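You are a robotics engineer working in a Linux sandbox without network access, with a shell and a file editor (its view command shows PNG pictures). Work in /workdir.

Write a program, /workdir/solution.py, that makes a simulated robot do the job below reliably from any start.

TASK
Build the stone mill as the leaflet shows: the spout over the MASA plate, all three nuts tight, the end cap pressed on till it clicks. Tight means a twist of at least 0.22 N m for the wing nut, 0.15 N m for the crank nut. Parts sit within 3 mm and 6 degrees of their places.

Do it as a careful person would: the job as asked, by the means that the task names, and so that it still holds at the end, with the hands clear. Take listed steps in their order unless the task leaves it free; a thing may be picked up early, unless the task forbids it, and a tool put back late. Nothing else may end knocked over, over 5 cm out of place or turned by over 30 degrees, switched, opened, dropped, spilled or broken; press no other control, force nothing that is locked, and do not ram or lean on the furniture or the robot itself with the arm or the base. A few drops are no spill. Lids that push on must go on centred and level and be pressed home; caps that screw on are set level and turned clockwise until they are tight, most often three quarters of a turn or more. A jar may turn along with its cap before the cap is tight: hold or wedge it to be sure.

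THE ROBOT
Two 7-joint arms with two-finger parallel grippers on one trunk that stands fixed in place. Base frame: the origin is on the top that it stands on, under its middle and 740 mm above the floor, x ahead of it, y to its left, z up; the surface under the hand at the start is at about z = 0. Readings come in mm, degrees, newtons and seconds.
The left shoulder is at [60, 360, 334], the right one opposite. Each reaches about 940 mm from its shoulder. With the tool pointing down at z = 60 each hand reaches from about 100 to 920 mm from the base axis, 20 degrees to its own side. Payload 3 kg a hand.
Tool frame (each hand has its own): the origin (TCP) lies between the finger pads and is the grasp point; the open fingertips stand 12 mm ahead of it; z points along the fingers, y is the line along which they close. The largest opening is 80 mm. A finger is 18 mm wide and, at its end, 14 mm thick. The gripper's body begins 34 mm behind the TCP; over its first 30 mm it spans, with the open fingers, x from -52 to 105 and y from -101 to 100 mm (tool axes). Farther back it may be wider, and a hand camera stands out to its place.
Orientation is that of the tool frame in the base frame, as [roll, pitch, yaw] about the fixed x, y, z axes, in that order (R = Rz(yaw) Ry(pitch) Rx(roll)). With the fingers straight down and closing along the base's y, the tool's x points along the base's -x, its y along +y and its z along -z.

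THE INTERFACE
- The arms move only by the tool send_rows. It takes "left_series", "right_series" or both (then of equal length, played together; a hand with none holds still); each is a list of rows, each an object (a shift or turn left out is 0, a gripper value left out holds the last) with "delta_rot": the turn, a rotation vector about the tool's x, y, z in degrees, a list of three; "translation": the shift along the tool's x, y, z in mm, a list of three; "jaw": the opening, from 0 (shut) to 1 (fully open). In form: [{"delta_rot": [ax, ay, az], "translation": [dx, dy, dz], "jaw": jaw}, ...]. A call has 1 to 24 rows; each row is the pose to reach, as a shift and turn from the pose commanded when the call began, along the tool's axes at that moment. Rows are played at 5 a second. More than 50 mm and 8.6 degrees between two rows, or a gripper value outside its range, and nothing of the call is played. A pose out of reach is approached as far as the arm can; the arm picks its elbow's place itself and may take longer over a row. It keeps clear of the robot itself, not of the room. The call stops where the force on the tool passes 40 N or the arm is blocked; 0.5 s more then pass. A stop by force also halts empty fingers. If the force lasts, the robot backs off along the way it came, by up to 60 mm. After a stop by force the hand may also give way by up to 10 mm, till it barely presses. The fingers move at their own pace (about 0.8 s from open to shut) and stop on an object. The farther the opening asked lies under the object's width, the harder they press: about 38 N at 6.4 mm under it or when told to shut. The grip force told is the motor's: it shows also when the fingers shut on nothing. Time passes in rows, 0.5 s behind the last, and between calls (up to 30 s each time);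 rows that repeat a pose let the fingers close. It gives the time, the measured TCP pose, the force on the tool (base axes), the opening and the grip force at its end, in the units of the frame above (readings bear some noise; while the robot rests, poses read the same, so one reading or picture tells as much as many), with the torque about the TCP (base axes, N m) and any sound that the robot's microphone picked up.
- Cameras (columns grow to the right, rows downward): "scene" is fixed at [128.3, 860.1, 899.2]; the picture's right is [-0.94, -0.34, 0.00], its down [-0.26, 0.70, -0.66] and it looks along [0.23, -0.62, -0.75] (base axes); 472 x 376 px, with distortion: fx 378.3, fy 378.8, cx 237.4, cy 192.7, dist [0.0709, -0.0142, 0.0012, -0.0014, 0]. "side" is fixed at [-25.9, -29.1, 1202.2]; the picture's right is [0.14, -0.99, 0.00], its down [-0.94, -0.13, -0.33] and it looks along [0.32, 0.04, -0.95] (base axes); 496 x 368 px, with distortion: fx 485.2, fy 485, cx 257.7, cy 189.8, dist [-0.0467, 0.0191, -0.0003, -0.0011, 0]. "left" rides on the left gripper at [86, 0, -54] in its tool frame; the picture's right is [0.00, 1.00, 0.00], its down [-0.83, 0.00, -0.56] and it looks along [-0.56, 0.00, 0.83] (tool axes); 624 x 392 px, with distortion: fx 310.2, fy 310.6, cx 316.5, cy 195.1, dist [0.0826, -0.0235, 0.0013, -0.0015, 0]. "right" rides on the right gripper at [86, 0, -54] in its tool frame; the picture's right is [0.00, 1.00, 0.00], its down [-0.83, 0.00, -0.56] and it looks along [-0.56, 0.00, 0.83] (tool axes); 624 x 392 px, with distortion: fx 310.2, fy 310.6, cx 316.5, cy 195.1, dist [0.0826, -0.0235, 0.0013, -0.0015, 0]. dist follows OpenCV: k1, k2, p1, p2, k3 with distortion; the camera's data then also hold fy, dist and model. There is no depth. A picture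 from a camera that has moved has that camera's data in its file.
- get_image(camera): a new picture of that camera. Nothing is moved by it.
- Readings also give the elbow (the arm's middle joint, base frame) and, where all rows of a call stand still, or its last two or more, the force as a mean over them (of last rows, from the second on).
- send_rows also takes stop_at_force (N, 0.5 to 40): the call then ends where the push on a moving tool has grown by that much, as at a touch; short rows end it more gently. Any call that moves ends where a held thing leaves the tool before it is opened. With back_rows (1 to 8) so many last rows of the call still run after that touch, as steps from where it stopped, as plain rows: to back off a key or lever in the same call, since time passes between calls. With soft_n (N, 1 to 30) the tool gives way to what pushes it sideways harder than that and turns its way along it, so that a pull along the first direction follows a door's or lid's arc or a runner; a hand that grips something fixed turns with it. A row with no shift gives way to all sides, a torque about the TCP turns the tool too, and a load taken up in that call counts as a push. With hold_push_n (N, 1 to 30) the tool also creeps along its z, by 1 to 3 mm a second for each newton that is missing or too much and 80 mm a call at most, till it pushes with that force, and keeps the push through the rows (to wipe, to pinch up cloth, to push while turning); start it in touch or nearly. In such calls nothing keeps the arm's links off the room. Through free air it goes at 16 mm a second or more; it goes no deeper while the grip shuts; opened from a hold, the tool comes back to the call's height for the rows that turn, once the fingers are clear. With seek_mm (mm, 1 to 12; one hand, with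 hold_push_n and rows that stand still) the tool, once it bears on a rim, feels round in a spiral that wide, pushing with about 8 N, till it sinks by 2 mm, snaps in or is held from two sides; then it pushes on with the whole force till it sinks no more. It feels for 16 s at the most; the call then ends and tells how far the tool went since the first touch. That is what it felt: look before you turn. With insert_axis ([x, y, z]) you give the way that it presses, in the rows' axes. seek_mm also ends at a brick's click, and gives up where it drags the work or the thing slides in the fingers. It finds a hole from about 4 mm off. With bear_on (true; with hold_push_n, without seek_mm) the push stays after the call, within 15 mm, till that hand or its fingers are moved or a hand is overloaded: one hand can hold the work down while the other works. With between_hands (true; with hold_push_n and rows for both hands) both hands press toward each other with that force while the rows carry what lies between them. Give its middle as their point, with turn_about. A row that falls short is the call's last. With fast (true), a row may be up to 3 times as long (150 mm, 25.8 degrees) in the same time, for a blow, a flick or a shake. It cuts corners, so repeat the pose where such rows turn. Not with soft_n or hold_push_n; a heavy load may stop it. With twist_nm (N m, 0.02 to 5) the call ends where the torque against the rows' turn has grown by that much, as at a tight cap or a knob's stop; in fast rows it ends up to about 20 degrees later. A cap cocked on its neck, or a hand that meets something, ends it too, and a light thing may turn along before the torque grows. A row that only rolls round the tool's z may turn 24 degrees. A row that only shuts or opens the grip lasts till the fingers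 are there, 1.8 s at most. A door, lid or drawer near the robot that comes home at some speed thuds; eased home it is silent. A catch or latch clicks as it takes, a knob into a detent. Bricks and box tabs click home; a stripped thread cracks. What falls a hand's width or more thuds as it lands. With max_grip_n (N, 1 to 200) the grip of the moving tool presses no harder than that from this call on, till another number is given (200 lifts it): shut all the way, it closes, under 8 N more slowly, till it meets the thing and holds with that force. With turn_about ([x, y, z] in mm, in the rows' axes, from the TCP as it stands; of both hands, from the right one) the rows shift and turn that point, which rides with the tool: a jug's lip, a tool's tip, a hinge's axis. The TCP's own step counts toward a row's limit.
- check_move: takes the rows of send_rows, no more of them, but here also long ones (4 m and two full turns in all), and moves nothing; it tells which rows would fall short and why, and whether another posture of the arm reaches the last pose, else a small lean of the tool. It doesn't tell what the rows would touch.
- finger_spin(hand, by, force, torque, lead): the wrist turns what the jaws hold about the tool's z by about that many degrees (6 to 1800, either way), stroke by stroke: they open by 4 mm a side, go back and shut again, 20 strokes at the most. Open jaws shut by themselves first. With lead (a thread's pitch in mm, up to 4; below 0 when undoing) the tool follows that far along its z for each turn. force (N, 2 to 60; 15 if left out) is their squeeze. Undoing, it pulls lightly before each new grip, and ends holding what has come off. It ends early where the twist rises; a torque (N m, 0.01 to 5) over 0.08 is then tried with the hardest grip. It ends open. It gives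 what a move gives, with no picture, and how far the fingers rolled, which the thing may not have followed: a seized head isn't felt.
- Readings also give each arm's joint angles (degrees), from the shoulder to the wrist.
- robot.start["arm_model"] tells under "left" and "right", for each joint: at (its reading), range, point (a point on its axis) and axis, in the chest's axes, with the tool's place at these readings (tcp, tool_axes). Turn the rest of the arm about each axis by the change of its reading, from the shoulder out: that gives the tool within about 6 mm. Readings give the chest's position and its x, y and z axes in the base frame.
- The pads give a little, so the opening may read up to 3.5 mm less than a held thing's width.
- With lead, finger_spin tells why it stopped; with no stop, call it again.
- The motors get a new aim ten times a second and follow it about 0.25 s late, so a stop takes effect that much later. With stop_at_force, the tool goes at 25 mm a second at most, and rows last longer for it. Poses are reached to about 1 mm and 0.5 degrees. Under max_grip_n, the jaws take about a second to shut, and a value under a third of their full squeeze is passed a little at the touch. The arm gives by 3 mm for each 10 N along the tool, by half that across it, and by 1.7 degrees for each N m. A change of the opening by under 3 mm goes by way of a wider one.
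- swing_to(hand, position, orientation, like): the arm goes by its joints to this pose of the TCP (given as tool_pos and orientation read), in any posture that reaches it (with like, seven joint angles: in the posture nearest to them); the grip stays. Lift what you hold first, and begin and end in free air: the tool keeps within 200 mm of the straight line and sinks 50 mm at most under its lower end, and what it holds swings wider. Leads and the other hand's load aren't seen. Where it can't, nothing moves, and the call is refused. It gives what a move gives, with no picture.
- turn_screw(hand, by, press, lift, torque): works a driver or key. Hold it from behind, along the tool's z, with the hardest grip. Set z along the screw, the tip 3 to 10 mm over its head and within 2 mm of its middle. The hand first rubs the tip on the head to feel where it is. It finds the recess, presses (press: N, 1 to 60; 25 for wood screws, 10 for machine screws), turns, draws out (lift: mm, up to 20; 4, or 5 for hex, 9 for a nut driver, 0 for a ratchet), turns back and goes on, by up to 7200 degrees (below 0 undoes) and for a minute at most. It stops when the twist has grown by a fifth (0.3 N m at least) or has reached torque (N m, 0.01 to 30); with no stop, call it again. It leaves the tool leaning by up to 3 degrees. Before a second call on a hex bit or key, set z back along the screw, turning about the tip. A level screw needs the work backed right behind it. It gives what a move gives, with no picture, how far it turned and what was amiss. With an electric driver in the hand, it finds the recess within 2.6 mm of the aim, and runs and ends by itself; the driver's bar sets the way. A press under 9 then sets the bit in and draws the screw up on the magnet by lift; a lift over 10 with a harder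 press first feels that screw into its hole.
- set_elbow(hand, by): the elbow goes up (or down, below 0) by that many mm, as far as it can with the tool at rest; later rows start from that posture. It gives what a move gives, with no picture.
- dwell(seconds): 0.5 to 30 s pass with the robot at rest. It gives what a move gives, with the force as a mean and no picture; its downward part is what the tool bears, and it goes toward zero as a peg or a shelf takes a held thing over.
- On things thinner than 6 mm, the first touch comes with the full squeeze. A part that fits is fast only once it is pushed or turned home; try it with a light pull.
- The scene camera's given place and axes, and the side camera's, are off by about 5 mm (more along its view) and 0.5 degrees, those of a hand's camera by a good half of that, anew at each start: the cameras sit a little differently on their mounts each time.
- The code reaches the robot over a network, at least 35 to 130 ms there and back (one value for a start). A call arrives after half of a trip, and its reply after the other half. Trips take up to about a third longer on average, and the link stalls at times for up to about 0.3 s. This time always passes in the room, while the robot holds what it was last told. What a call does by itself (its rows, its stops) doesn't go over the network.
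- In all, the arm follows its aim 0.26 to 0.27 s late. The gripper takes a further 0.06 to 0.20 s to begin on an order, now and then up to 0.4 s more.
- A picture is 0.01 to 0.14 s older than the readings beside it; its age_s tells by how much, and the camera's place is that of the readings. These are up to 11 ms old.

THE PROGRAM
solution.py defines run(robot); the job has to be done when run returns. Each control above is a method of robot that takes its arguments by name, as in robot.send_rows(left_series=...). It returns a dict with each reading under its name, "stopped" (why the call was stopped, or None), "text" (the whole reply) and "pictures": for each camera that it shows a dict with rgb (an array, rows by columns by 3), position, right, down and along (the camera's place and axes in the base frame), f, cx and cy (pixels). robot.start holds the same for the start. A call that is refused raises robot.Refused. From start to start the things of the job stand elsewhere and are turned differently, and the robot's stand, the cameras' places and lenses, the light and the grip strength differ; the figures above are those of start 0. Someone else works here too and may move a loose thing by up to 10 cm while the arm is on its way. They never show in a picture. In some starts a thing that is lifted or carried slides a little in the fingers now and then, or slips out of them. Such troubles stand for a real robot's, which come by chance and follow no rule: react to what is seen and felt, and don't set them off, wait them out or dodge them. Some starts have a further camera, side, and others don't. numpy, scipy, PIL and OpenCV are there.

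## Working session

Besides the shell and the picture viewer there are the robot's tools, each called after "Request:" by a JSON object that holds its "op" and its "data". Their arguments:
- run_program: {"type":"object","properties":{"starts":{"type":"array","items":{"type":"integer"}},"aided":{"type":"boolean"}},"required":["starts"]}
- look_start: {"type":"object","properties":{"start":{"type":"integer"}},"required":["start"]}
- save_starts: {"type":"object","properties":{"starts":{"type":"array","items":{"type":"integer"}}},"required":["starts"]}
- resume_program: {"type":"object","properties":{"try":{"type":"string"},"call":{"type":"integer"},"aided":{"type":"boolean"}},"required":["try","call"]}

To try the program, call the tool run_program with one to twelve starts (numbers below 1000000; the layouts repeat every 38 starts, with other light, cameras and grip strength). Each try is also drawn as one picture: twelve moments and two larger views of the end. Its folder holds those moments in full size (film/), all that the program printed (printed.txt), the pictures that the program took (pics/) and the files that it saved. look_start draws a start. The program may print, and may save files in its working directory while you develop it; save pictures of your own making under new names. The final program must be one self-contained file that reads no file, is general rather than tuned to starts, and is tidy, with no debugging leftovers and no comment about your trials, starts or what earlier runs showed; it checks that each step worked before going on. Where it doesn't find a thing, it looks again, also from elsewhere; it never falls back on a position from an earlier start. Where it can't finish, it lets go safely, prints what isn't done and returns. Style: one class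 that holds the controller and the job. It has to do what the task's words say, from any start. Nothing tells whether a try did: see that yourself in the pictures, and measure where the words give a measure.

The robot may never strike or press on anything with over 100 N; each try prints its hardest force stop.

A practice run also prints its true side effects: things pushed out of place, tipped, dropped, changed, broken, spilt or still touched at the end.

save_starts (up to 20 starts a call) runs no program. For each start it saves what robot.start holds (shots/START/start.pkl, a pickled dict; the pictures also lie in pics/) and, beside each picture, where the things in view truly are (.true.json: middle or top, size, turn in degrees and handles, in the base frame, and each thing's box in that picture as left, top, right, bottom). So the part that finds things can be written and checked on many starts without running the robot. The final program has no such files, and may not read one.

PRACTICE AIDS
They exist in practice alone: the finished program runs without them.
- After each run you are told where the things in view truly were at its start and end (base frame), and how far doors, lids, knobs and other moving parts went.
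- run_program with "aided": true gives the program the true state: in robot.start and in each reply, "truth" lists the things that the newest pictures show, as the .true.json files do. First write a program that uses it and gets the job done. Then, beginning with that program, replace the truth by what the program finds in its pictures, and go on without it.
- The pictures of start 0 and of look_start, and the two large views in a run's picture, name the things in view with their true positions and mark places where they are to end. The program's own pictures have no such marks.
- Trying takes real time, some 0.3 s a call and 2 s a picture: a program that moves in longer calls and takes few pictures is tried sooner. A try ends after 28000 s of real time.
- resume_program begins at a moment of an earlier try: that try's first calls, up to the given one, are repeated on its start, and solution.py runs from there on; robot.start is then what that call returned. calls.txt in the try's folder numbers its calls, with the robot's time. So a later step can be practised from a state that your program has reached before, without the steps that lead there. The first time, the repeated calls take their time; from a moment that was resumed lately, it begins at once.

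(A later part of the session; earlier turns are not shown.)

```bash
cd /workdir; cat src/o_plan.py; cat src/f_kinds.py
```

```text
    # ------------------------------------------------------------ choosing a hand and a grasp

    def grasp_gaps(self, part, poses, tools, openings, rise):
        """The room that the hand has on its way up from each tool pose, with the part left at each pose."""
        seated = [other for other in self.parts.values() if other.seated and other is not part]
        near = [(other.shape, other.pose) for other in seated]
        loose = self.bodies([other.name for other in seated + [part]]) + self.stand
        itself, back = [(part.shape, np.eye(4))], inv(poses)
        gap = np.full(len(tools), 40.0)
        for height in np.linspace(0, rise, int(rise / 20) + 2):
            rows = np.flatnonzero(gap > 0)
            if not len(rows):
                break
            placed = raised(tools[rows], height)
            local, fingers = back[rows] @ placed, placed_fingers(placed, openings[rows])
            snug = np.min([body_distance(near, fingers, 10), fingers[..., 2],
                           body_distance(itself, placed_fingers(local, openings[rows]), 10)], 0) - FINGER_BALLS[:, 3]
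            gap[rows] = np.min([gap[rows], 100 * snug.min(1), self.gaps(fingers, FINGER_BALLS[:, 3], loose, -50),
                                self.gaps(placed_balls(placed, HAND_BALLS), HAND_BALLS[:, 3], near + loose + self.guards),
                                (body_distance(itself, placed_balls(local, HAND_BALLS), 60) - HAND_BALLS[:, 3]).min(1) + 3], 0)
        return gap

    def stations(self, part, poses, grasps, rise):
        """How hard it is for each hand to come down on the part at each pose with each grasp, and its joints above."""
        poses, size = np.array(poses), (2, len(poses), len(grasps))
        tools = (poses[:, None] @ np.array([grasp.pose for grasp in grasps])).reshape(-1, 4, 4)
        _, first, same = np.unique(np.round(tools.reshape(-1, 16) * 100 + 0.123), True, True, axis=0)
        openings = np.array([grasp.opening for grasp in grasps])[first % len(grasps)]
        gap = self.grasp_gaps(part, poses[first // len(grasps)], tools[first], openings, rise)
        roomy = np.flatnonzero(gap > 2)
        joints, costs = np.zeros((2, len(first), 7)), np.full((2, len(first)), np.inf)
        chains = np.stack([raised(tools[first[roomy]], height) for height in np.linspace(rise, 0, int(rise / 70) + 2)], 1)
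        for k, hand in enumerate(self.HANDS if len(roomy) else ()):
            joints[k, roomy], costs[k, roomy] = self.postures(hand, chains)
        costs += (np.clip(14 - gap, 0, 20) / 7) ** 2
        for hand, tool in part.shunned:
            apart = inv(tool) @ tools[first]
            costs[self.HANDS.index(hand)] += 3 * np.exp(-norm(apart[:, :3, 3], axis=1) / 60 - 3 * (3 - apart[:, :3, :3].trace(0, 1, 2)))
        return Record(poses=poses, grasps=grasps, costs=costs[:, same].reshape(size), joints=joints[:, same].reshape(*size, 7))

    @staticmethod
    def varied(part, grasp, change):
        """The grasp slid, turned, set off sideways and leaned by shares of its leeway; it draws the part along as it shuts."""
        tool = part.pose @ grasp.pose
        play = 0.15 if part.sort == "wing nut" and grasp.width > 30 else 1
        slide, spin, offset, lean = change * (*part.kind.leeway, 25) * (1, play, play, 1)
        moved = tool @ turn(y=lean)
        middle = tool[:3, 3] + slide * (1 + norm(moved[:2, 2])) * unit(np.cross(tool[:3, 1], (0, 0, 1)))
        moved = shift(*middle) @ turn(z=spin) @ shift(*-tool[:3, 3]) @ moved @ shift(y=offset)
        moved = raised(moved, lowest_tip(tool) - lowest_tip(moved))
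        opening = min(max(grasp.opening - 4, grasp.width + 6) + 2 * abs(offset), 80)
        return Record(pose=inv(part.pose) @ moved, width=grasp.width, opening=opening, offset=offset, exact=False,
                      cost=1 + tilt_of(moved @ DOWN) / 30 + abs(offset) / 15 + abs(change[0]))

    def holds(self, part):
        """The handiest ways to take the part from where it lies; if the usual grasps are hard, roomier ones are bred from them."""
        rise = self.pick_rise(part)
        usual = self.handiest(self.stations(part, [part.pose], part.kind.grasps, rise), 12)
        if self.least_cost(usual) < 5.5:
            return usual
        upper = [grasp for grasp in part.kind.grasps if (part.pose @ grasp.pose)[2, 2] < -0.3]
        parents, changes, grasps = self.random.integers(len(upper), size=1200), self.random.uniform(-1, 1, (1200, 4)), []
        changes[::2, 2] = 0
        for spread in (0.4, 0.3, 0.2, 0.12, 0.06, 0):
            brood = [self.varied(part, upper[k], change) for k, change in zip(parents, changes)]
            gap = self.grasp_gaps(part, np.array([part.pose] * len(brood)), np.array([part.pose @ grasp.pose for grasp in brood]),
                                  np.array([grasp.opening for grasp in brood]), rise)
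            roomiest = np.argsort(-np.minimum(gap, 10), kind="stable")[:100]
            grasps += [brood[k] for k in roomiest]
            parents = np.repeat(parents[roomiest], 12)
            changes = np.clip(np.repeat(changes[roomiest], 12, 0) + self.random.normal(0, spread, (1200, 4)), -1, 1)
        return self.handiest(self.stations(part, [part.pose], usual.grasps + grasps, rise), 12)

    def plan_rake(self, part):
        """The best way to draw a part over the table to where it can be grasped: the bridge from behind, the spindle by an end."""
        moves, rise, balls = [], self.pick_rise(part), part.kind.balls
        for rakes, way in DRAWS[part.sort]:
            there = part.pose @ way
            starts, ends = (self.stations(part, [pose], rakes, rise) for pose in (part.pose, there))
            room = self.gaps(placed_balls(there[None], balls), balls[:, 3], self.bodies([part.name]) + self.stand, -500)[0]
            after = min(self.least_cost(self.stations(part, [there], part.kind.grasps, rise)), 20)
            after += max(10 - room, 0) if room > 0 else np.inf
            moves.append(self.best_transfer(starts, ends, self.transfer_costs(starts, ends) + after, False))
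        return min(moves, key=lambda move: move.cost)

    @staticmethod
    def least_cost(stations):
        return (stations.costs + [grasp.cost for grasp in stations.grasps]).min(initial=np.inf)

    @staticmethod
    def handiest(stations, count):
        """The same stations with only the grasps that suit them best."""
        costs = stations.costs.min((0, 1)) + [grasp.cost for grasp in stations.grasps]
        keep = [k for k in np.argsort(costs)[:count] if np.isfinite(costs[k])]
        return Record(poses=stations.poses, grasps=[stations.grasps[k] for k in keep],
                      costs=stations.costs[:, :, keep], joints=stations.joints[:, :, keep])

    @staticmethod
    def transfer_costs(starts, ends):
        """The cost of each transfer, by hand, pose at the start, pose at the end and grasp."""
        swivel = np.abs(starts.joints[:, :, None] - ends.joints[:, None])[..., [2, 4]].sum(-1) / 150
        return starts.costs[:, :, None] + ends.costs[:, None] + swivel + [grasp.cost for grasp in starts.grasps]

    def best_transfer(self, starts, ends, costs, final):
        h, _, i, k = np.unravel_index(costs.argmin(), costs.shape)
        return Record(hand=self.HANDS[h], grasp=starts.grasps[k], pose=ends.poses[i], cost=costs.min(), final=final,
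                      pick_joints=starts.joints[h, 0, k], place_joints=ends.joints[h, i, k])

    def pick_rise(self, part):
        if part.on_mill:
            return max(self.step_for(part).way[-1, 2] + 16 - part.pose[2, 3], 30)
        return max(60.0, apply(part.pose, part.kind.balls[:, :3])[:, 2].max() + 15)

    def seat_stations(self, part, step):
        ends = self.handiest(self.stations(part, step.poses, [g for g in part.kind.grasps if g.exact], step.rise), 300)
        if part.sort == "spindle":
            ends.costs += np.array([wrap(yaw_of(pose) - HANDY_CRANK_YAW, 90) / 20 for pose in step.poses])[:, None] ** 2
        if part.sort == "crank":
            costs = np.array([max(self.plan_pair(pose @ turn(z=drift)).cost for drift in (-8, 3)) for pose in step.poses])
            ends.costs += 2 * (np.minimum(costs, 25) - min(costs.min(), 25))[:, None]
        return ends

    def plan_direct(self, part, ends):
        starts = self.stations(part, [part.pose], ends.grasps, self.pick_rise(part))
        return self.best_transfer(starts, ends, self.transfer_costs(starts, ends), True)

    def plan_carry(self, hand, poses, rise, grasp=None):
        """The best transfer of the held part to one of the poses, just as it sits in the fingers unless a grasp is given."""
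        load, side = self.load[hand], self.HANDS.index(hand)
        grasp = grasp or Record(**{**vars(load.grasp), "pose": inv(load.pose)})
        spots = self.stations(load.part, poses, [grasp], rise)
        joints = spots.joints[side, :, 0]
        costs = spots.costs[side, :, 0] + np.abs(joints - self.joints(hand))[:, [2, 4]].sum(1) / 150
        return Record(hand=hand, grasp=grasp, pose=poses[costs.argmin()], place_joints=joints[costs.argmin()], cost=costs.min())

    def free_poses(self, part):
        """Poses on the open table in which the part can be put down, in groups by place, the handiest first."""
        spots = table_grid((160, 600), (self.base[1, 3] - 500, self.base[1, 3] + 440), 25).reshape(-1, 3)
        yaws = range(0, part.kind.outline_period or part.kind.period or 1, 15 if part.kind.period == 90 else 30)
        poses = np.array([[shift(*spot) @ turn(z=yaw) @ part.kind.rest for yaw in yaws] for spot in spots])
        balls = part.kind.balls[::max(1, len(part.kind.balls) // 40)]
        bodies = self.bodies([part.name]) + self.stand + [(KEEP_FREE, self.base)]
        room = self.gaps(placed_balls(poses.reshape(-1, 4, 4), balls), balls[:, 3] + 20, bodies, -500).reshape(len(spots), -1)
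        costs = np.hypot(spots[:, 0] - 400, (spots[:, 1] - part.pose[1, 3] / 2) / 2) / 150 - room.max(1) / 15
        chosen = []
        for k in np.argsort(costs):
            if room[k].max() > 0 and all(norm(spots[k] - spots[other]) > 90 for other in chosen):
                chosen.append(k)
        return [poses[k, room[k] > 0] for k in chosen[:10]]

    def plan_relay(self, part, ends):
        """The best transfer to a spot on the table from which the seat can be reached; its cost is that of both ways."""
        starts, ends, best = self.holds(part), self.handiest(ends, 16), Record(cost=np.inf)
        for tried, poses in enumerate(self.free_poses(part) if starts.grasps else ()):
            onward = self.transfer_costs(self.stations(part, poses, ends.grasps, self.pick_rise(part)), ends).min((0, 2, 3))
            for k in np.argsort(onward)[:3]:
                if onward[k] < best.cost:
                    spots = self.stations(part, like_poses(poses[k], part.kind), starts.grasps, 40)
                    relay = self.best_transfer(starts, spots, self.transfer_costs(starts, spots) + onward[k], False)
                    best = min(best, relay, key=lambda transfer: transfer.cost)
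            if best.cost < starts.costs.min() + ends.costs.min() + 4 + tried:
                break
        return best

    def plan_pair(self, crank):
        """The best postures for one hand to turn the crank nut while the other forks the pin of a crank at this pose."""
        nut = shift(*self.base[:2, 3], NUT_HOME["crank nut"]) @ turn(z=yaw_of(crank))
        grasps = [pinch((0, 0, over(5, 0)), side, 0, 26) for side in SIDES]
        rolls = np.array([[raised(nut @ grasp.pose, 50)] + [nut @ grasp.pose @ turn(z=share * NUT_STROKE) for share in (0, 0.8, 0, -0.8)]
                          for grasp in grasps])
        lunges = np.array([[crank @ fork.pose @ shift(z=-back) for back in (70, 0)] for fork in FORKS])
        room = np.minimum(*(self.hand_gaps(lunges[:, k], FORKS[0].opening) for k in (0, 1)))
        best = Record(cost=np.inf)
        for hand, helper in (self.HANDS, self.HANDS[::-1]):
            above, turn_costs = self.postures(hand, rolls)
            behind, fork_costs = self.postures(helper, lunges)
            fork_costs = fork_costs + [fork.cost for fork in FORKS] + np.where(room > 4, 0, np.inf)
            for i, k in product(np.flatnonzero(turn_costs < np.inf), np.flatnonzero(fork_costs < np.inf)):
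                turning = solve_joints(self.arms[hand], rolls[i], np.tile(above[i], (5, 1)), 8)[0]
                forking = solve_joints(self.arms[helper], lunges[k], np.tile(behind[k], (2, 1)), 8)[0]
                gap = min(self.partner_gap(hand, turning, joints) for joints in forking)
                cost = turn_costs[i] + fork_costs[k] + (max(25 - gap, 0) / 10) ** 2
                if gap > 8 and cost < best.cost:
                    best = Record(hand=hand, helper=helper, grasp=grasps[i], pose=nut, pick_joints=above[i], fork=FORKS[k],
                                  fork_joints=behind[k], cost=cost)
        return best

    def partner_gap(self, hand, joints, other_joints):
        """The least gap between the arm at any of these joints and the other arm; their links are given more room."""
        sets = []
        for arm, some in ((self.arms[hand], joints), (self.arms[self.other(hand)], other_joints[None])):
            sets += [np.concatenate([link_balls(arm, some), placed_balls(tool_poses(arm, some), HAND_BALLS)], 1),
                     np.r_[arm.balls[:, 3] + 20, HAND_BALLS[:, 3]]]
        return ball_gaps(*sets).min()

    def righting_stations(self, part):
        """Where and how a part that has tipped over can be let go so that it stands up."""
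        spots = [apply(poses[0], part.shape.middle)[:2] for poses in self.free_poses(part)[:5]]
        poses = [shift(*spot) @ turn(z=yaw) @ pose for spot, yaw, pose in product(spots, range(0, 360, 30), part.kind.righted)]
        grasps = [grasp for grasp in part.kind.grasps if (part.kind.rest @ grasp.pose)[2, 2] < -0.55]
        return self.handiest(self.stations(part, poses, grasps, 40), 300)

    def plan_transfer(self, part, ends):
        """The best way to take the part to one of the stations, or else to a spot from which there is one."""
        if not ends.grasps:
            raise Trouble(f"no hand can take the {part.name} to its place")
        best = self.plan_direct(part, ends)
        if best.cost > ends.costs.min() + 6 + 6 * part.relays:
            relay = self.plan_relay(part, ends)
            best = relay if relay.cost + 3 < best.cost else best
        return best

    def worst_neighbour(self, part):
        """The loose part without which this one would be the easiest to take, or else the nearest; None if there is none near."""
        ranks, middle = [], apply(part.pose, part.shape.middle)
        for other in self.parts.values():
            if other is not part and other.pose is not None and not (other.seated or other.on_mill):
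                pose, other.pose = other.pose, None
                away = distance(other.shape, apply(inv(pose), [middle]))[0]
                ranks += [(self.hold_cost(part), away, other)] if away < 150 else []
                other.pose = pose
        return min(ranks, key=lambda rank: rank[:2])[2] if ranks else None


# ---------------------------------------------------------------- the kinds of parts and how to hold them

def pinch(point, azimuth, lean, width, cost=0.0, spare=11, roll=0.0, exact=True):
    """A grasp in a part's frame. The fingers close across the azimuth; a positive lean lifts the camera.

    A grasp that is not exact serves only to move the part about on the table.
    """
    pose = shift(*point) @ turn(z=azimuth) @ turn(x=roll) @ turn(y=lean) @ DOWN
    return Record(pose=pose, width=width, opening=min(width + spare, 80), offset=0.0, cost=cost, exact=exact)


def over(floor, lean):
    """The height of the tool when its leaning fingertips are just over a floor."""
    return floor + TIP * np.cos(np.radians(lean)) + 9 * abs(np.sin(np.radians(lean)))


def lowest_tip(tool):
    return tool[2, 3] + TIP * tool[2, 2] - 9 * abs(tool[2, 0])


def round_pinches(floor, width, leans, exact_leans, step=15, x=0, cost=0.0):
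    return [pinch((x, 0, over(floor, lean)), azimuth, lean, width, cost + abs(lean) / 25, exact=lean in exact_leans)
            for azimuth, lean in product(range(0, 360, step), leans)]


def turned(grasp, angle):
    return Record(**{**vars(grasp), "pose": turn(z=angle) @ grasp.pose})


def spindle_pinches(places, width, spare):
    return [turned(pinch((np.sign(lean) * (over(1.6, 90 - abs(lean)) - 6), 0, z), 0, lean, width,
                         abs(z - 95) / 12 + abs(lean) / 60, spare), angle)
            for angle, z, lean in product(range(0, 360, 90), places, (-90, -75, -60, -48, 68, 78, 90))]


def filling(shape):
    """Balls that cover the shape, for keeping it clear of things while it is carried."""
    step = np.clip(norm(shape.high - shape.low) / 14, 5, 13)
    axes = [np.linspace(low + 2, high - 2, int((high - low) / step) + 2) for low, high in zip(shape.low, shape.high)]
    points = np.array(list(product(*axes)))
    points = points[distance(shape, points) < 0.45 * step]
    return np.c_[points, np.full(len(points), 0.4 * step)]


def kind(shape, colours, level, period, grasps, outline_period=None, rest=np.eye(4)):
    """level is the height at which it shows best; period is the turn that leaves it as it was, 0 if any does."""
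    return Record(shape=shape, colours=colours, level=level, period=period, grasps=grasps, rest=rest, righted=[],
                  balls=filling(shape), outline_period=period if outline_period is None else outline_period)


def resting(shape, attitude):
    """The pose with this attitude in which the shape touches the table, with its middle over the origin."""
    skin = np.vstack([outline(piece, section, 3)[0] for piece in shape.lofts if not piece.hole for section in piece.sections])
    pose = shift(*-apply(attitude, shape.middle)) @ attitude
    return raised(pose, -apply(pose, skin)[:, 2].min())


def tipped(sort, angle, spin=0, point=None, width=None, reversible=False):
    """A kind as it lies when it has tipped over by the angle, to be pinched at the point or else as usual.

    Let go in a righted pose, it stands up, or falls on its side if it was upside down.
    """
    tilts = [angle, max(angle - 78, 0)] + [angle + 78] * reversible
    rest, *righted = (resting(sort.shape, turn(y=tilt) @ turn(z=spin)) for tilt in tilts)
    grasps = [pinch(apply(rest, point), side, lean, width, abs(lean) / 50, 14)
              for side, lean in product(SIDES, range(-42, 55, 6))] if point else []
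    for grasp in grasps:
        grasp.pose = inv(rest) @ grasp.pose
        for pose in (rest, righted[0], rest):
            grasp.pose = inv(pose) @ raised(pose @ grasp.pose, max(1.5 - lowest_tip(pose @ grasp.pose), 0))
    return Record(**{**vars(sort), "rest": rest, "righted": righted, "grasps": grasps or sort.grasps, "period": 360,
                     "leeway": sort.leeway if angle == 180 else (3, 3, 2), "level": apply(rest, sort.shape.middle)[2],
                     "outline_period": sort.outline_period if angle == 180 else 180 if reversible else 360})


SIDES = (0, 180)
LEANS = (0, 20, -20, 40, -40, 55)
KINDS = {
    "trough": kind(TROUGH, (GREY,), 12, 360, [
        turned(pinch((0, 78.1, over(5.5, lean)), side, lean, 3, abs(lean) / 20, 24), angle)
        for angle, side, lean in product(range(120, 421, 10), SIDES, (0, 20, -20))]),
    "runner stone": kind(RUNNER, (GREY, RED), 26, 90, round_pinches(29, 52, (42, 62), (42, 62), 5, cost=-1.5) + round_pinches(29, 52, (0, 20), ()), 0),
    "bed stone": kind(BED, (GREY,), 26, 90, [
        turned(pinch((0, 35.5, over(14.5, lean)), side, lean, 38, abs(lean) / 15, 14), angle)
        for angle, side, lean in product(range(0, 360, 90), SIDES, (0, 12, -12))], 0),
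    "hopper": kind(HOPPER, (GREY,), 42, 0, [
        turned(pinch((0, 52.5, 48), side, lean, 3, abs(lean) / 20, 50, 39 if side else -39), angle)
        for angle, side, lean in product(range(0, 360, 15), SIDES, (0, 20, -20))]),
    "bridge": kind(BRIDGE, (RED,), 12, 180, [
        pinch((x, 0, over(2, lean)), side, lean, 26, abs(lean) / 30 + abs(x) / 40)
        for x, side, lean in product((-55, -45, -35, 35, 45, 55), SIDES, (0, 15, -15, 30, -30))]),
    "spindle": kind(SPINDLE, (GREY,), 12, 90, spindle_pinches((97, 108), 12, 11), 360, shift(-95, 0, 6) @ turn(y=90)),
    "crank": kind(CRANK, (RED,), 12, 360, [
        pinch((x, 0, over(floor, lean)), side, lean, width, abs(lean) / 25 + (x == 0) / 2)
        for (x, floor, width), side, lean in product(((-30, 1.8, 16), (0, 3, 24)), SIDES, LEANS)]
        + round_pinches(42, 7.6, LEANS, (), 30, -CRANK_ARM, 2)),
    "feed worm": kind(WORM, (GREY,), 42, 90, round_pinches(30, 25, (44, 56), (44, 56), 5, cost=-1.5) + round_pinches(24, 25, LEANS, ()), 0),
    "grip": kind(GRIP, (HANDLE,), 42, 0, round_pinches(28, 26, LEANS, (0, 20, -20))),
    "bush": kind(BUSH, (BRASS, GLARE), 12, 0, round_pinches(14.3, 28, LEANS, (0,))),
    "crank nut": kind(CRANK_NUT, (BRASS, GLARE), 12, 0, round_pinches(5, 26, LEANS, (0,))),
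    "wing nut": kind(WING_NUT, (GREY,), 12, 180, round_pinches(3.5, 16, LEANS, (0,), 180) + [
        turned(grasp, 90) for grasp in round_pinches(6, 36, LEANS, (), 180, cost=1)]),
    "end cap": kind(CAP, (GREY,), 12, 0, round_pinches(2, 19, LEANS, (0, 20, -20))),
}
RAKES = [pinch((0, 26, over(3, lean)), -90 if lean > 0 else 90, lean, 50, abs(lean) / 20) for lean in (-5, -15, -25, 15, 30, 40)]
TUGS = spindle_pinches((4, 15, 35, 55, 130, 150, 165), 12, 7) + spindle_pinches((174, 183), 8.4, 7)
DRAWS = {"bridge": [([turned(grasp, side) for grasp in RAKES], shift(y=way if side else -way)) for side, way in product(SIDES, (45, 70))],
         "spindle": [(TUGS, shift(z=way)) for way in (-130, -85, 85, 130)]}
FORKS = [pinch((-CRANK_ARM, 0, 30), 180 * (lean > 0) + skew, lean, 7.6, abs(skew) / 40, 28)
         for lean, skew in product((60, 75, 90, -48, -60, -75, -90), (0, 20, -20, 40, -40))]
NUT_STROKE, HANDY_CRANK_YAW = 52, 112
TIPPED = {
    "feed worm": [(90, 0, (0, 0, 25), 25, True)],
    "grip": [(90, 0, (0, 0, 27.6), 27, True)],
    "hopper": [(60,), (180, 0, (0, 0, 5), 59)],
    "bush": [(angle, 0, (0, 0, 17), 28) for angle in (68, 90, 180)],
    "crank nut": [(angle, 0, (0, 0, 11), 26) for angle in (90, 180)],
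    "end cap": [(angle, 0, (0, 0, 8), 19) for angle in (90, 180)],
    "wing nut": [(97, 90, (0, 0, 17), 35), (51, 0, (0, 0, 6), 16), (180, 0, (0, 0, 6), 16)],
    "crank": [(97, spin, (-CRANK_ARM, 0, 45), 7.6) for spin in (90, -90)],
}

for name, sort in KINDS.items():
    sort.push = {"runner stone": 4, "feed worm": 4, "grip": 5, "bush": 4}.get(name, 3)
    sort.slack = {"trough": 1.2, "bed stone": 1.5, "runner stone": 10, "feed worm": 8, "crank": 8, "bridge": 0.5}.get(name, 0)
    sort.pivot = 5 if name in ("trough", "spindle", "crank", "bridge", "bed stone", "hopper") else 1
    sort.leeway = {"spindle": (18, 5, 25), "bridge": (8, 5, 20), "wing nut": (3, 25, 25), "trough": (3, 4, 0), "bed stone": (2, 3, 0), "hopper": (2, 4, 0),
                   "crank": (3, 5, 0), "runner stone": (3, 15, 8), "feed worm": (4.5, 15, 4), "grip": (4.5, 15, 3)}.get(name, (5, 15, 25))
    sort.square = {"runner stone": 124, "feed worm": 126, "crank": 182}.get(name)
    sort.short = {"runner stone": 7, "feed worm": 2.5}.get(name, 0)
    sort.tipped = [tipped(sort, *way) for way in TIPPED.get(name, ())]


def spiral(radius, slack, phase):
    """Offsets (x, y, turn) that wind out to the radius and come back to the middle, while they rock by the slack."""
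    count = int(np.clip(6 * radius + 2, 10, 22))
    shares = np.sqrt(np.arange(1, count + 1) / count)
    angles = phase + shares * min(count * 2.6 / radius, 2 * np.pi * radius / 0.9)
    out = np.c_[radius * shares * np.cos(angles), radius * shares * np.sin(angles), slack * np.sin(np.arange(1, count + 1) * 2 * np.pi / count)]
    return np.vstack([out, 0.4 * out[-1], np.zeros(3)])


def part_span(shape):
    return (shape.high - shape.low)[:2].max()


def like_poses(pose, sort):
    """The poses in which a part of this kind looks and fits the same."""
    return [pose @ turn(z=angle) for angle in range(0, 360, sort.period or 30)]
```

```bash
cd /workdir; cat src/d_vision.py src/e_find.py
```

```text
# ---------------------------------------------------------------- pictures and edges

FINGER = solid(loft([(-36, 20, 9, 12, 0), (-24, 18, 9, 11.5, 0), (-6, 7.5, 8.5, 10, 0), (12, 7, 8, 9.5, 0)]))
OPPONENT = np.array([[0.3, 0.5, 0.2], [0.9, -0.9, 0.0], [0.4, 0.4, -0.8]], np.float32)


def make_view(picture, opening):
    """A picture with its lens, and the camera's pose as it is told."""
    told = shift(*picture["position"])
    told[:3, :3] = Rotation.from_matrix(np.c_[picture["right"], picture["down"], picture["along"]]).as_matrix()
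    rgb = np.ascontiguousarray(picture["rgb"][..., :3])
    return Record(rgb=rgb, told=told, camera=told, tool=told @ inv(MOUNT), opening=opening, tints=None,
                  tones=cv2.GaussianBlur(rgb.astype(np.float32) @ OPPONENT.T, (0, 0), 0.6),
                  focal=np.array([picture["f"], picture.get("fy", picture["f"])], float),
                  centre=np.array([picture["cx"], picture["cy"]], float),
                  lens=np.array(picture.get("dist", np.zeros(5)), float))


def project(view, points):
    """Pixels of points given in the camera's frame."""
    flat = np.clip(points[..., :2] / np.maximum(points[..., 2:], 1), -1.6, 1.6)
    x, y = flat[..., 0], flat[..., 1]
    k1, k2, p1, p2, k3 = view.lens
    r = np.minimum(x * x + y * y, 2)
    gain = 1 + r * (k1 + r * (k2 + r * k3))
    bent = np.stack([x * gain + 2 * p1 * x * y + p2 * (r + 2 * x * x),
                     y * gain + 2 * p2 * x * y + p1 * (r + 2 * y * y)], -1)
    return bent * view.focal + view.centre


def pixels_of(view, points):
    return project(view, apply(inv(view.camera), points))


def rays_of(view, pixels):
    matrix = np.array([[view.focal[0], 0, view.centre[0]], [0, view.focal[1], view.centre[1]], [0, 0, 1]])
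    flat = cv2.undistortPoints(np.asarray(pixels, float).reshape(-1, 1, 2), matrix, view.lens)[:, 0]
    return np.c_[flat, np.ones(len(flat))] @ view.camera[:3, :3].T


def on_level(view, pixels, height):
    """Where the pixels' rays meet the level plane at this height."""
    rays, eye = rays_of(view, pixels), view.camera[:3, 3]
    return eye + rays * ((height - eye[2]) / np.minimum(rays[:, 2:], -1e-3))


def table_points(view):
    """Where each pixel's ray meets the level of the table top."""
    height, width = view.rgb.shape[:2]
    pixels = np.stack(np.meshgrid(np.arange(1.5, width, 4), np.arange(1.5, height, 4)), -1)
    return cv2.resize(on_level(view, pixels, 0).reshape(*pixels.shape[:2], 3), (width, height))


def in_picture(view, pixels, border=3):
    size = np.array(view.rgb.shape[1::-1])
    return ((pixels > border) & (pixels < size - 1 - border)).all(-1)


def sample(image, pixels):
    """The image's values at pixels (n, m, 2)."""
    maps = pixels.astype(np.float32)
    return cv2.remap(image, maps[..., 0], maps[..., 1], cv2.INTER_LINEAR, borderMode=cv2.BORDER_REPLICATE)


def finger_bodies(tool, opening):
    return [(FINGER, tool @ turn(z=angle) @ shift(opening / 2)) for angle in (90, -90)]


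def outline(piece, section, spacing):
    """Points round one section of a loft, with their tangents."""
    z, x, hx, hy, r = section
    if hx == hy == 0:
        angle = np.linspace(0, 2 * np.pi, max(12, int(2 * np.pi * r / spacing)), endpoint=False) + 0.05
        c, s = np.cos(angle), np.sin(angle)
        return np.c_[x + r * c, piece.y + r * s, 0 * c + z], np.c_[-s, c, 0 * c]
    sides = [line((x - hx, piece.y + k * (hy + r), z), (x + hx, piece.y + k * (hy + r), z), spacing) for k in (-1, 1)]
    sides += [line((x + k * (hx + r), piece.y - hy, z), (x + k * (hx + r), piece.y + hy, z), spacing) for k in (-1, 1)]
    return tuple(np.vstack(part) for part in zip(*sides))


def line(start, end, spacing):
    start, end = np.array(start, float), np.array(end, float)
    count = max(1, int(round(norm(end - start) / spacing)))
    shares = (np.arange(count)[:, None] + 0.5) / count
    return start + shares * (end - start), np.tile(unit(end - start), (count, 1))


def creases(shape):
    """The shape's sharp edges: points, tangents, the normals of both faces and the inner angle."""
    if shape.edges is None:
        pieces = []
        for piece in shape.lofts:
            spacing = np.clip(piece.sections[:, 2:].max() / 8, 1.2, 5)
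            pieces += [outline(piece, section, spacing) for section in piece.sections]
            if not piece.sections[:, 4].any():
                for a, b in product((-1, 1), repeat=2):
                    corners = [(x + a * hx, piece.y + b * hy, z) for z, x, hx, hy, _ in piece.sections]
                    pieces += [line(p, q, spacing) for p, q in zip(corners, corners[1:])]
        points, tangents = (np.vstack(part) for part in zip(*pieces))
        across = unit(np.cross(tangents, (0.31, 0.57, 0.76)))
        basis = np.stack([across, np.cross(tangents, across)], 1)

        def direction(angle):
            return np.stack([np.cos(angle), np.sin(angle)], -1) @ basis

        angles = np.arange(60) * np.pi / 30
        inside = distance(shape, points[:, None] + 0.25 * direction(angles[None])) < 0
        begins = inside & ~np.roll(inside, 1, 1)
        first, span = angles[begins.argmax(1)] - np.pi / 60, inside.mean(1) * 2 * np.pi
        normals = direction(np.c_[first - np.pi / 2, first + span + np.pi / 2])
        keep = (begins.sum(1) == 1) & (np.abs(span - np.pi) > 0.15)
        shape.edges = points[keep], tangents[keep], normals[keep], np.degrees(span[keep])
    return shape.edges


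def contours(shape, eye):
    """Points, tangents and normals where the round sides turn away from the eye."""
    found = [np.zeros((3, 0, 3))]
    for piece in shape.lofts:
        if piece.hole or piece.sections[:, 2:4].any():
            continue
        for (z0, x, _, _, r0), (z1, _, _, _, r1) in zip(piece.sections, piece.sections[1:]):
            z, r = line((z0, r0, 0), (z1, r1, 0), np.clip((z1 - z0) / 14, 1.2, 4))[0].T[:2]
            slope, dx, dy = (r1 - r0) / (z1 - z0), eye[0] - x, eye[1] - piece.y
            cosine = (r0 + slope * (eye[2] - z0)) / max(np.hypot(dx, dy), 1e-6)
            for side in (-1, 1) * bool(abs(cosine) < 1):
                angle = np.arctan2(dy, dx) + side * np.arccos(cosine)
                c, s, ones = np.cos(angle), np.sin(angle), np.ones((len(z), 1))
                found.append(np.array([np.c_[x + r * c, piece.y + r * s, z], ones * unit(np.array([slope * c, slope * s, 1])),
                                       ones * unit(np.array([c, s, -slope]))]))
    points, tangents, normals = np.concatenate(found, 1)
    keep = distance(shape, points + 0.2 * normals) > 0.05
    keep &= distance(shape, points - 0.2 * normals) < 0
    return points[keep], tangents[keep], normals[keep]


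def unhidden(points, eye, bodies):
    """Which points the eye sees past the bodies."""
    rays, ranges = unit(eye - points), norm(eye - points, axis=1)
    clear = np.ones(len(points), bool)
    for shape, pose in bodies:
        origin, ray = (points - pose[:3, 3]) @ pose[:3, :3], rays @ pose[:3, :3]
        ends = (np.array([shape.low, shape.high])[:, None] - origin) / np.where(np.abs(ray) < 1e-9, 1e-9, ray)
        gone, last = np.maximum(ends.min(0).max(1), 0.6), np.minimum(ends.max(0).min(1), ranges)
        for _ in range(40):
            going = np.flatnonzero(clear & (gone < last))
            if not len(going):
                break
            gap = distance(shape, origin[going] + gone[going, None] * ray[going])
            clear[going[gap < 0]] = False
            gone[going] += np.maximum(gap, 1.2)
    return clear


def seen_edges(view, shape, seen_as, others=()):
    """Points, tangents and weights of the edges that show of a shape at this pose in the camera's frame."""
    eye = inv(seen_as)[:3, 3]
    points, tangents, normals, inner = creases(shape)
    facing = (normals * unit(eye - points)[:, None]).sum(-1) > 0.03
    sharpness = np.clip((np.abs(inner - 180) - 25) / 65, 0, 1)
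    weights = np.where(inner < 180, np.where(facing.all(1), 0.7 * sharpness, facing.any(1)),
                       0.3 * sharpness * facing.all(1))
    weights = weights * np.where(points[:, 2] < shape.low[2] + 0.1, 0.5, 1)
    more_points, more_tangents, more_normals = contours(shape, eye)
    outward = np.vstack([unit(normals.sum(1)), more_normals])
    points, tangents = np.vstack([points, more_points]), np.vstack([tangents, more_tangents])
    weights = np.r_[weights, np.ones(len(more_points))]
    weights *= np.minimum(1.3 * norm(np.cross(tangents, unit(eye - points)), axis=1), 1)
    keep = (weights > 0.1) & in_picture(view, project(view, apply(seen_as, points)))
    back = inv(view.camera @ seen_as)
    bodies = [(shape, np.eye(4))] + [(other, back @ pose) for other, pose in others]
    keep[keep] = unhidden(points[keep] + 0.3 * outward[keep], eye, bodies)
    return points[keep], tangents[keep], weights[keep]


def edge_pixels(view, points, tangents, seen_as):
    """Pixels of edge points and the unit normals of the edges in the picture."""
    pixels = project(view, apply(seen_as, points))
    along = unit(project(view, apply(seen_as, points + 0.1 * tangents)) - pixels)
    return pixels, along[..., ::-1] * (1, -1)


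def edge_profiles(view, pixels, normals, reach):
    """Offsets along the normals, and how strong an edge of that direction lies at each."""
    offsets = np.arange(-reach - 1, reach + 1.01, 0.5)
    spots = pixels[:, None] + offsets[:, None] * normals[:, None]
    before, middle, after = (sample(view.tones, spots + k * normals[:, None, ::-1] * (1, -1)) for k in (-1, 0, 1))
    tones = (before + middle + after) / 3
    level = ndimage.uniform_filter1d(tones[..., 0], 9, axis=1)[:, 1:-1] + 25
    across = norm(tones[:, 2:] - tones[:, :-2], axis=2)
    return offsets[1:-1], np.maximum(across - 0.25 * norm(after - before, axis=2)[:, 1:-1], 0) / level


def edge_merits(view, pixels, normals, reach):
    """Offsets along the normals, how surely an edge lies at each (0 to 1), and the profiles that tell so."""
    offsets, strength = edge_profiles(view, pixels, normals, reach)
    left, middle, right = strength[:, :-2], strength[:, 1:-1], strength[:, 2:]
    merit = middle ** 2 / (middle ** 2 + 0.04 ** 2) * (middle >= left) * (middle > right)
    return offsets[1:-1], merit, (left, middle, right)


def nearest_edges(view, pixels, normals, reach):
    """For each pixel the offset of the likeliest edge within reach, and its strength from 0 to 1."""
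    offsets, merit, profiles = edge_merits(view, pixels, normals, reach)
    best = (merit * (profiles[1] + 0.1) ** 0.3 * np.exp(-(offsets / (0.8 * reach)) ** 2)).argmax(1)
    a, b, c, merit = (values[np.arange(len(best)), best] for values in (*profiles, merit))
    return offsets[best] + 0.25 * np.clip((c - a) / np.maximum(2 * b - a - c, 1e-6), -1, 1), merit


def search_edges(sights, seen_as, spread):
    """The values, anywhere within the spread, that lay the most edges onto edges: a narrowing random search."""
    random, skip = np.random.default_rng(0), sum(len(sight[1]) for sight in sights) // 400 + 1
    sights = [(view, *(part[::skip] for part in edges)) for view, *edges in sights]
    poses = [seen_as(0.01 * step) for step in np.vstack([0 * spread, np.diag(spread)])]
    lines = [edge_pixels(view, points, tangents, pose) for (view, points, tangents, _), pose in zip(sights, poses[0])]
    slopes = np.hstack([[100 * ((project(sight[0], apply(moved[k], sight[1])) - pixels) * normals).sum(1) for moved in poses[1:]]
                        for k, (sight, (pixels, normals)) in enumerate(zip(sights, lines))]).astype(np.float32)
    reach = int(np.clip(2.5 * np.percentile(norm(slopes, axis=0), 80), 3, 40))
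    merits = [edge_merits(sight[0], *line, reach) for sight, line in zip(sights, lines)]
    merit = np.vstack([m * np.minimum(profiles[1] / 0.25, 1) ** 0.3 for _, m, profiles in merits])
    weights, middle = np.concatenate([sight[3] for sight in sights]), merit.shape[1] // 2
    shape = np.linalg.eigh(slopes * weights @ slopes.T / weights.sum())
    best, step = np.zeros((1, len(spread))), 1e3
    for blur in np.geomspace(max(reach / 9, 1.2), 0.8, 4):
        bell = np.exp(-(np.arange(-int(4 * blur), int(4 * blur) + 1) / (2 * blur)) ** 2)
        near = np.exp(ndimage.grey_dilation(np.log(merit + 1e-3), structure=np.log(bell)[None], mode="constant", cval=-7))
        near = np.pad(near * weights[:, None] / weights.sum(), ((0, 0), (1, 1)))
        sizes = np.minimum(1.1, step / np.sqrt(np.maximum(shape[0], 1e-9)))
        trials = np.vstack([best, best[random.integers(len(best), size=1500)]
                            + random.normal(size=(1500, len(spread))) * sizes @ shape[1].T])
        cells = np.clip(2 * (trials.astype(np.float32) @ slopes) + middle + 1.5, 0, near.shape[1] - 1).astype(np.int32)
        scores = near.ravel()[cells + near.shape[1] * np.arange(len(near))].sum(1) - (trials ** 2).sum(1) / 100
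        best, step = trials[np.argsort(-scores)[:20]], 0.7 * blur
    return best[0] * spread


def fit_edges(sights, seen_as, spread, reaches, start=0.0):
    """Finds the values that lay edges best onto pictures.

    sights holds (view, edge points, tangents, weights); seen_as(values) gives each sight's pose in its
    camera's frame. The values are expected within spread of zero. Returns them with the
    share of each sight's edges that is borne out.
    """
    spread = np.array(spread, float)
    values = np.zeros(len(spread)) + start
    used = [k for k, sight in enumerate(sights) if len(sight[1])]

    def match(reach):
        poses = seen_as(values)
        for k in used:
            view, points, tangents, weights = sights[k]
            pixels, normals = edge_pixels(view, points, tangents, poses[k])
            offsets, merit = nearest_edges(view, pixels, normals, reach)
            yield k, pixels + offsets[:, None] * normals, normals, weights * merit, offsets

    for reach in np.repeat(reaches, 2) if used else ():
        matches = list(match(reach))

        def misses(trial):
            poses = seen_as(trial)
            return np.concatenate([((project(sights[k][0], apply(poses[k], sights[k][1])) - found) * normals).sum(1)
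                                   for k, found, normals, _, _ in matches])

        trust = np.concatenate([m[3] for m in matches])
        miss = misses(values)
        slopes = np.array([misses(values + 0.01 * step) - miss for step in np.eye(len(values))]).T / 0.01
        change = np.zeros(len(values))
        for _ in range(5):
            weight = 0.25 * trust / (1 + ((miss + slopes @ change) / (0.3 * reach)) ** 2) ** 2
            change = -np.linalg.solve(slopes.T @ (weight[:, None] * slopes) + np.diag(spread ** -2.0),
                                      slopes.T @ (weight * miss) + values / spread ** 2)
        values = values + change
    support = np.zeros(len(sights))
    for k, _, _, trust, offsets in match(2):
        support[k] = (trust * np.exp(-(offsets / 0.9) ** 2)).sum() / (sights[k][3].sum() + 1)
    return values, support


def viewpoint(target, away, elevation=90.0, bearing=0.0):
    """The tool pose whose camera looks at the target from so far away, facing along the bearing."""
    facing = turn(z=bearing) @ turn(y=elevation - 55.77) @ DOWN @ MOUNT
    facing[:3, 3] = np.array(target) - away * facing[:3, 2]
    return facing @ inv(MOUNT)


# ---------------------------------------------------------------- colours, and finding things by them

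GREY, RED, BRASS, HANDLE, BOARD = (-0.21, 0.34), (0.55, 0.26), (0.05, -0.5), (0.14, -0.17), (0.11, 0.14)
GLARE = (-0.24, 0.15)
CELL = 2.0
ON_TABLE = (3, 3, 0.01, 0.01, 0.01, 5)
NEAR_TABLE = (1.5, 1.5, 1.2, 0.01, 0.01, 2)
SNUG = (0.5, 0.3, 0.5, 0.5, 0.7, 0.7)


def tints_of(view):
    """Each pixel's redness, blueness and lightness, as logarithms, compared with the table top."""
    if view.tints is None:
        red, green, blue = cv2.split(np.log(cv2.GaussianBlur(view.rgb.astype(np.float32), (0, 0), 0.7) + 4))
        tints = np.dstack([red - green, blue - green, green])
        table = np.array([0.27, -0.45, 5.0], np.float32)
        for tolerance in (0.2, 0.1, 0.06):
            wooden = tints[(np.abs(tints[..., :2] - table[:2]) < tolerance).all(2)]
            if len(wooden) > 3000:
                table = np.median(wooden, 0)
        view.tints = tints - table
    return view.tints


def share_of(tints, colours):
    """How much of one of the colours there is in each tint, from 0 (bare table) to 1."""
    shares = []
    for a, b in colours:
        along = (tints[..., 0] * a + tints[..., 1] * b) / (a * a + b * b)
        beside = (tints[..., 0] * b - tints[..., 1] * a) / (a * a + b * b) / np.maximum(along, 0.7)
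        share = np.clip(1.5 * along - 0.25, 0, 1) * np.exp(-(beside / 0.55) ** 4)
        shares.append(np.clip(tints[..., 2] / 0.12 - 1, 0, 1) * (tints[..., 0] < -0.08) if (a, b) == GLARE else share)
    return np.max(shares, 0)


def bare_table(view):
    tints = tints_of(view)
    return (np.abs(tints[..., 0] - 0.01) < 0.065) & (np.abs(tints[..., 1] + 0.02) < 0.13) & (tints[..., 2] > -0.8)


def covered(view, bodies, margin=2):
    """The pixels behind the bodies, holes and all."""
    mask = np.zeros(view.rgb.shape[:2], np.uint8)
    for shape, pose in bodies:
        for piece in (p for p in shape.lofts if not p.hole):
            rings = [apply(inv(view.camera) @ pose, outline(piece, section, 8)[0]) for section in piece.sections]
            for points in map(np.vstack, zip(rings, rings[1:])):
                points = np.linspace(points, points.mean(0), 4)[:3].reshape(-1, 3)
                if (points[:, 2] > 10).any():
                    cv2.fillConvexPoly(mask, cv2.convexHull(project(view, points[points[:, 2] > 10]).astype(np.int32)), 1)
    return cv2.dilate(mask, np.ones((2 * margin + 1,) * 2, np.uint8)) > 0


def table_grid(xs, ys, cell=CELL):
    return np.stack(np.meshgrid(np.arange(*xs, cell), np.arange(*ys, cell), [0.0], indexing="ij"), -1)[:, :, 0]


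def level_map(views, images, grid, height):
    """The mean of the views' images, laid onto a level plane, and how well each cell was seen."""
    total, weights = 0, 1e-6
    for view, image in zip(views, images):
        local = apply(inv(view.camera), grid + (0, 0, height))
        pixels = project(view, local)
        weight = in_picture(view, pixels) * (local[..., 2] > 30) * sample(view.open.astype(np.float32), pixels)
        weight = weight * (abs(view.camera[2, 3] - height) / norm(local, axis=-1)) ** 6
        total, weights = total + weight * sample(image.astype(np.float32), pixels), weights + weight
    return (total / weights).astype(np.float32), weights


def footprint(shape, rest):
    """A filter for level maps that answers to the shape's outline from above, as it rests on the table."""
    corners = apply(rest, list(product(*zip(shape.low, shape.high))))
    half = CELL * np.ceil(norm(corners[:, :2], axis=1).max() / CELL + 5)
    grid = table_grid((-half, half + 1), (-half, half + 1))
    inside = np.any([distance(shape, apply(inv(rest), grid + (0, 0, z))) < 0.5
                     for z in np.arange(1, corners[:, 2].max(), 4)], 0)
    away = ndimage.distance_transform_edt(~inside)
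    around = (away > 1) & (away < 5)
    return (inside / inside.sum() - around / around.sum()).astype(np.float32)


def likely_places(evidence, grid, shape, rest, period, count, allowed=True):
    """The poses at which the shape's footprint matches a level map best."""
    kernel = footprint(shape, rest)
    middle = (len(kernel) - 1) / 2
    yaws = np.arange(0, max(period, 1), np.clip(300 / middle, 4, 20))
    best, best_yaw = np.full(evidence.shape, -1, np.float32), np.zeros(evidence.shape, np.float32)
    for yaw in yaws:
        turned = cv2.warpAffine(kernel, cv2.getRotationMatrix2D((middle, middle), yaw, 1), kernel.shape)
        answer = cv2.filter2D(evidence, -1, turned, borderType=cv2.BORDER_CONSTANT)
        best_yaw[answer > best] = yaw
        best = np.maximum(best, answer)
    peaks = np.argwhere((best == ndimage.maximum_filter(best, 9)) & (best > 0.1) & allowed)
    peaks = peaks[np.argsort(-best[tuple(peaks.T)])[:count]]
    return [shift(*grid[i, j]) @ turn(z=best_yaw[i, j]) @ rest for i, j in peaks]


def overlap(views, shape, pose, colours):
    """How well the shape's silhouette and the colours' patches agree, from 0 to 1."""
    both, either = 0.0, 1e-6
    for view in views:
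        corners = apply(inv(view.camera) @ pose, list(product(*zip(shape.low, shape.high))))
        spots = np.clip(project(view, corners), 0, view.rgb.shape[1::-1])
        low, high = spots.min(0) - 5, spots.max(0) + 5
        pixels = np.stack(np.meshgrid(*np.linspace(low, high, 36).T), -1).reshape(-1, 2)
        usable = in_picture(view, pixels) & (sample(view.open.astype(np.float32), pixels[None])[0] > 0.5)
        if usable.sum() < 100:
            continue
        inside = np.zeros(len(pixels), bool)
        inside[usable] = ~unhidden(on_level(view, pixels[usable], -1), view.camera[:3, 3], [(shape, pose)])
        near = usable & ndimage.binary_dilation(inside.reshape(36, 36), iterations=5).ravel()
        if near.any():
            shares = share_of(sample(tints_of(view), pixels[near][None])[0], colours)
            both, either = both + np.minimum(shares, inside[near]).sum(), either + np.maximum(shares, inside[near]).sum()
    return both / (either + 20)


def fit_pose(views, shape, pose, spread, others=(), pivot=None, searches=2):
    """The pose near the given one that fits the edges in the views best, and the share of edges borne out.

    spread tells how far it may shift and turn along the axes of the pivot, a level frame if left out.
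    """
    frame, spread = shift(*pose[:3, 3]) if pivot is None else pivot, np.array(spread, float)
    before, after, values = np.array([inv(view.camera) @ frame for view in views]), inv(frame) @ pose, np.zeros(6)
    for stage in range(searches + 1):
        sights = [(view, *seen_edges(view, shape, ahead @ twist(values) @ after, finger_bodies(view.tool, view.opening) + list(others)))
                  for view, ahead in zip(views, before)]
        shown = [k for k, sight in enumerate(sights) if len(sight[1]) > 5]
        if not shown:
            return pose, 0.0
        sights = [sights[k] for k in shown]
        if stage < searches:
            values = values + search_edges(sights, lambda six: before[shown] @ twist(values + six) @ after, spread / 2 ** stage)
    values, support = fit_edges(sights, lambda six: before[shown] @ twist(six) @ after, spread, (2.5, 1.5), values)
    return frame @ twist(values) @ after, np.average(support, weights=[sight[3].sum() for sight in sights])


def pad_edges(opening):
    """Points, tangents and weights of the outline of both dark finger pads, in the tool's frame."""
    corners = [(9, 0, 9.1), (9, 9, 9.1), (9, 9, -6), (9, 8, -6), (-9, 8, -6), (-9, 0, -6), (-9, 0, 1)]
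    lines = [line(*ends, 0.7) for k, ends in enumerate(zip(corners, corners[1:])) if k != 2]
    points, tangents = (np.vstack([part[1:-1] for part in parts]) for parts in zip(*lines))
    points[:, 1] += opening / 2
    mirror = np.array([1, -1, 1])
    return np.vstack([points, points * mirror]), np.vstack([tangents, tangents * -mirror]), np.ones(2 * len(points))


def pad_view(views):
    """One camera's views merged into a view in which only its own fingers stay sharp."""
    merged = Record(**vars(views[0]))
    merged.tones = np.mean([view.tones for view in views], 0)
    return merged


def rough_mount(view):
    """The camera's shift on its mount, to a millimetre, from where the dark pads lie in its picture."""
    points, tangents, _ = pad_edges(view.opening)
    shifts = np.array(list(product(np.arange(-8, 8.1, 0.5), np.arange(-8, 8.1, 0.5), range(-12, 13))))
    local, normals = apply(inv(MOUNT), points), edge_pixels(view, points, tangents, inv(MOUNT))[1]
    light, contrasts = np.log(view.tones[..., 0] + 10), []
    for some in np.array_split(shifts, 10):
        pixels = project(view, local - some[:, None])
        contrasts.append(np.clip(sample(light, pixels + 2 * normals) - sample(light, pixels - 2 * normals), -0.5, 0.5).mean(1))
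    return shift(*shifts[np.abs(np.concatenate(contrasts)).argmax()])


def not_bare(views, points):
    """Which points have no bare table behind them in any of the views, and whether two views saw them."""
    solid_there, seen = np.ones(points.shape[:-1], bool), np.zeros(points.shape[:-1], int)
    for view in views:
        local = apply(inv(view.camera), points)
        pixels = project(view, local)
        inside = in_picture(view, pixels) & (local[..., 2] > 30)
        solid_there &= ~(inside & (sample(view.bare, pixels) > 0.5))
        seen += inside & (sample(view.open.astype(np.float32), pixels) > 0.5)
    return solid_there, seen > 1


def large_patches(views, grid, known):
    """The cells in or by patches that are too large for a small part, and in which no view shows the table top or a known body."""
    for view in views:
        view.bare = cv2.erode((bare_table(view) & view.open | covered(view, known, 3)).astype(np.float32), np.ones((3, 3)))
    hidden = not_bare(views, grid + (0, 0, 4))[0].astype(np.uint8)
    large = cv2.morphologyEx(hidden, cv2.MORPH_OPEN, cv2.getStructuringElement(cv2.MORPH_ELLIPSE, (23, 23)))
    return cv2.dilate(large, np.ones((5, 5), np.uint8)) > 0


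def best_views(views, point, count):
    """The views that show the point, nearest first."""
    showing = []
    for view in views:
        local = apply(inv(view.camera), [point])
        pixel = project(view, local)
        if local[0, 2] > 30 and in_picture(view, pixel, 8)[0] and view.open[int(pixel[0, 1]), int(pixel[0, 0])]:
            showing.append((norm(local), view))
    return [view for _, view in sorted(showing, key=lambda pair: pair[0])[:count]]
```

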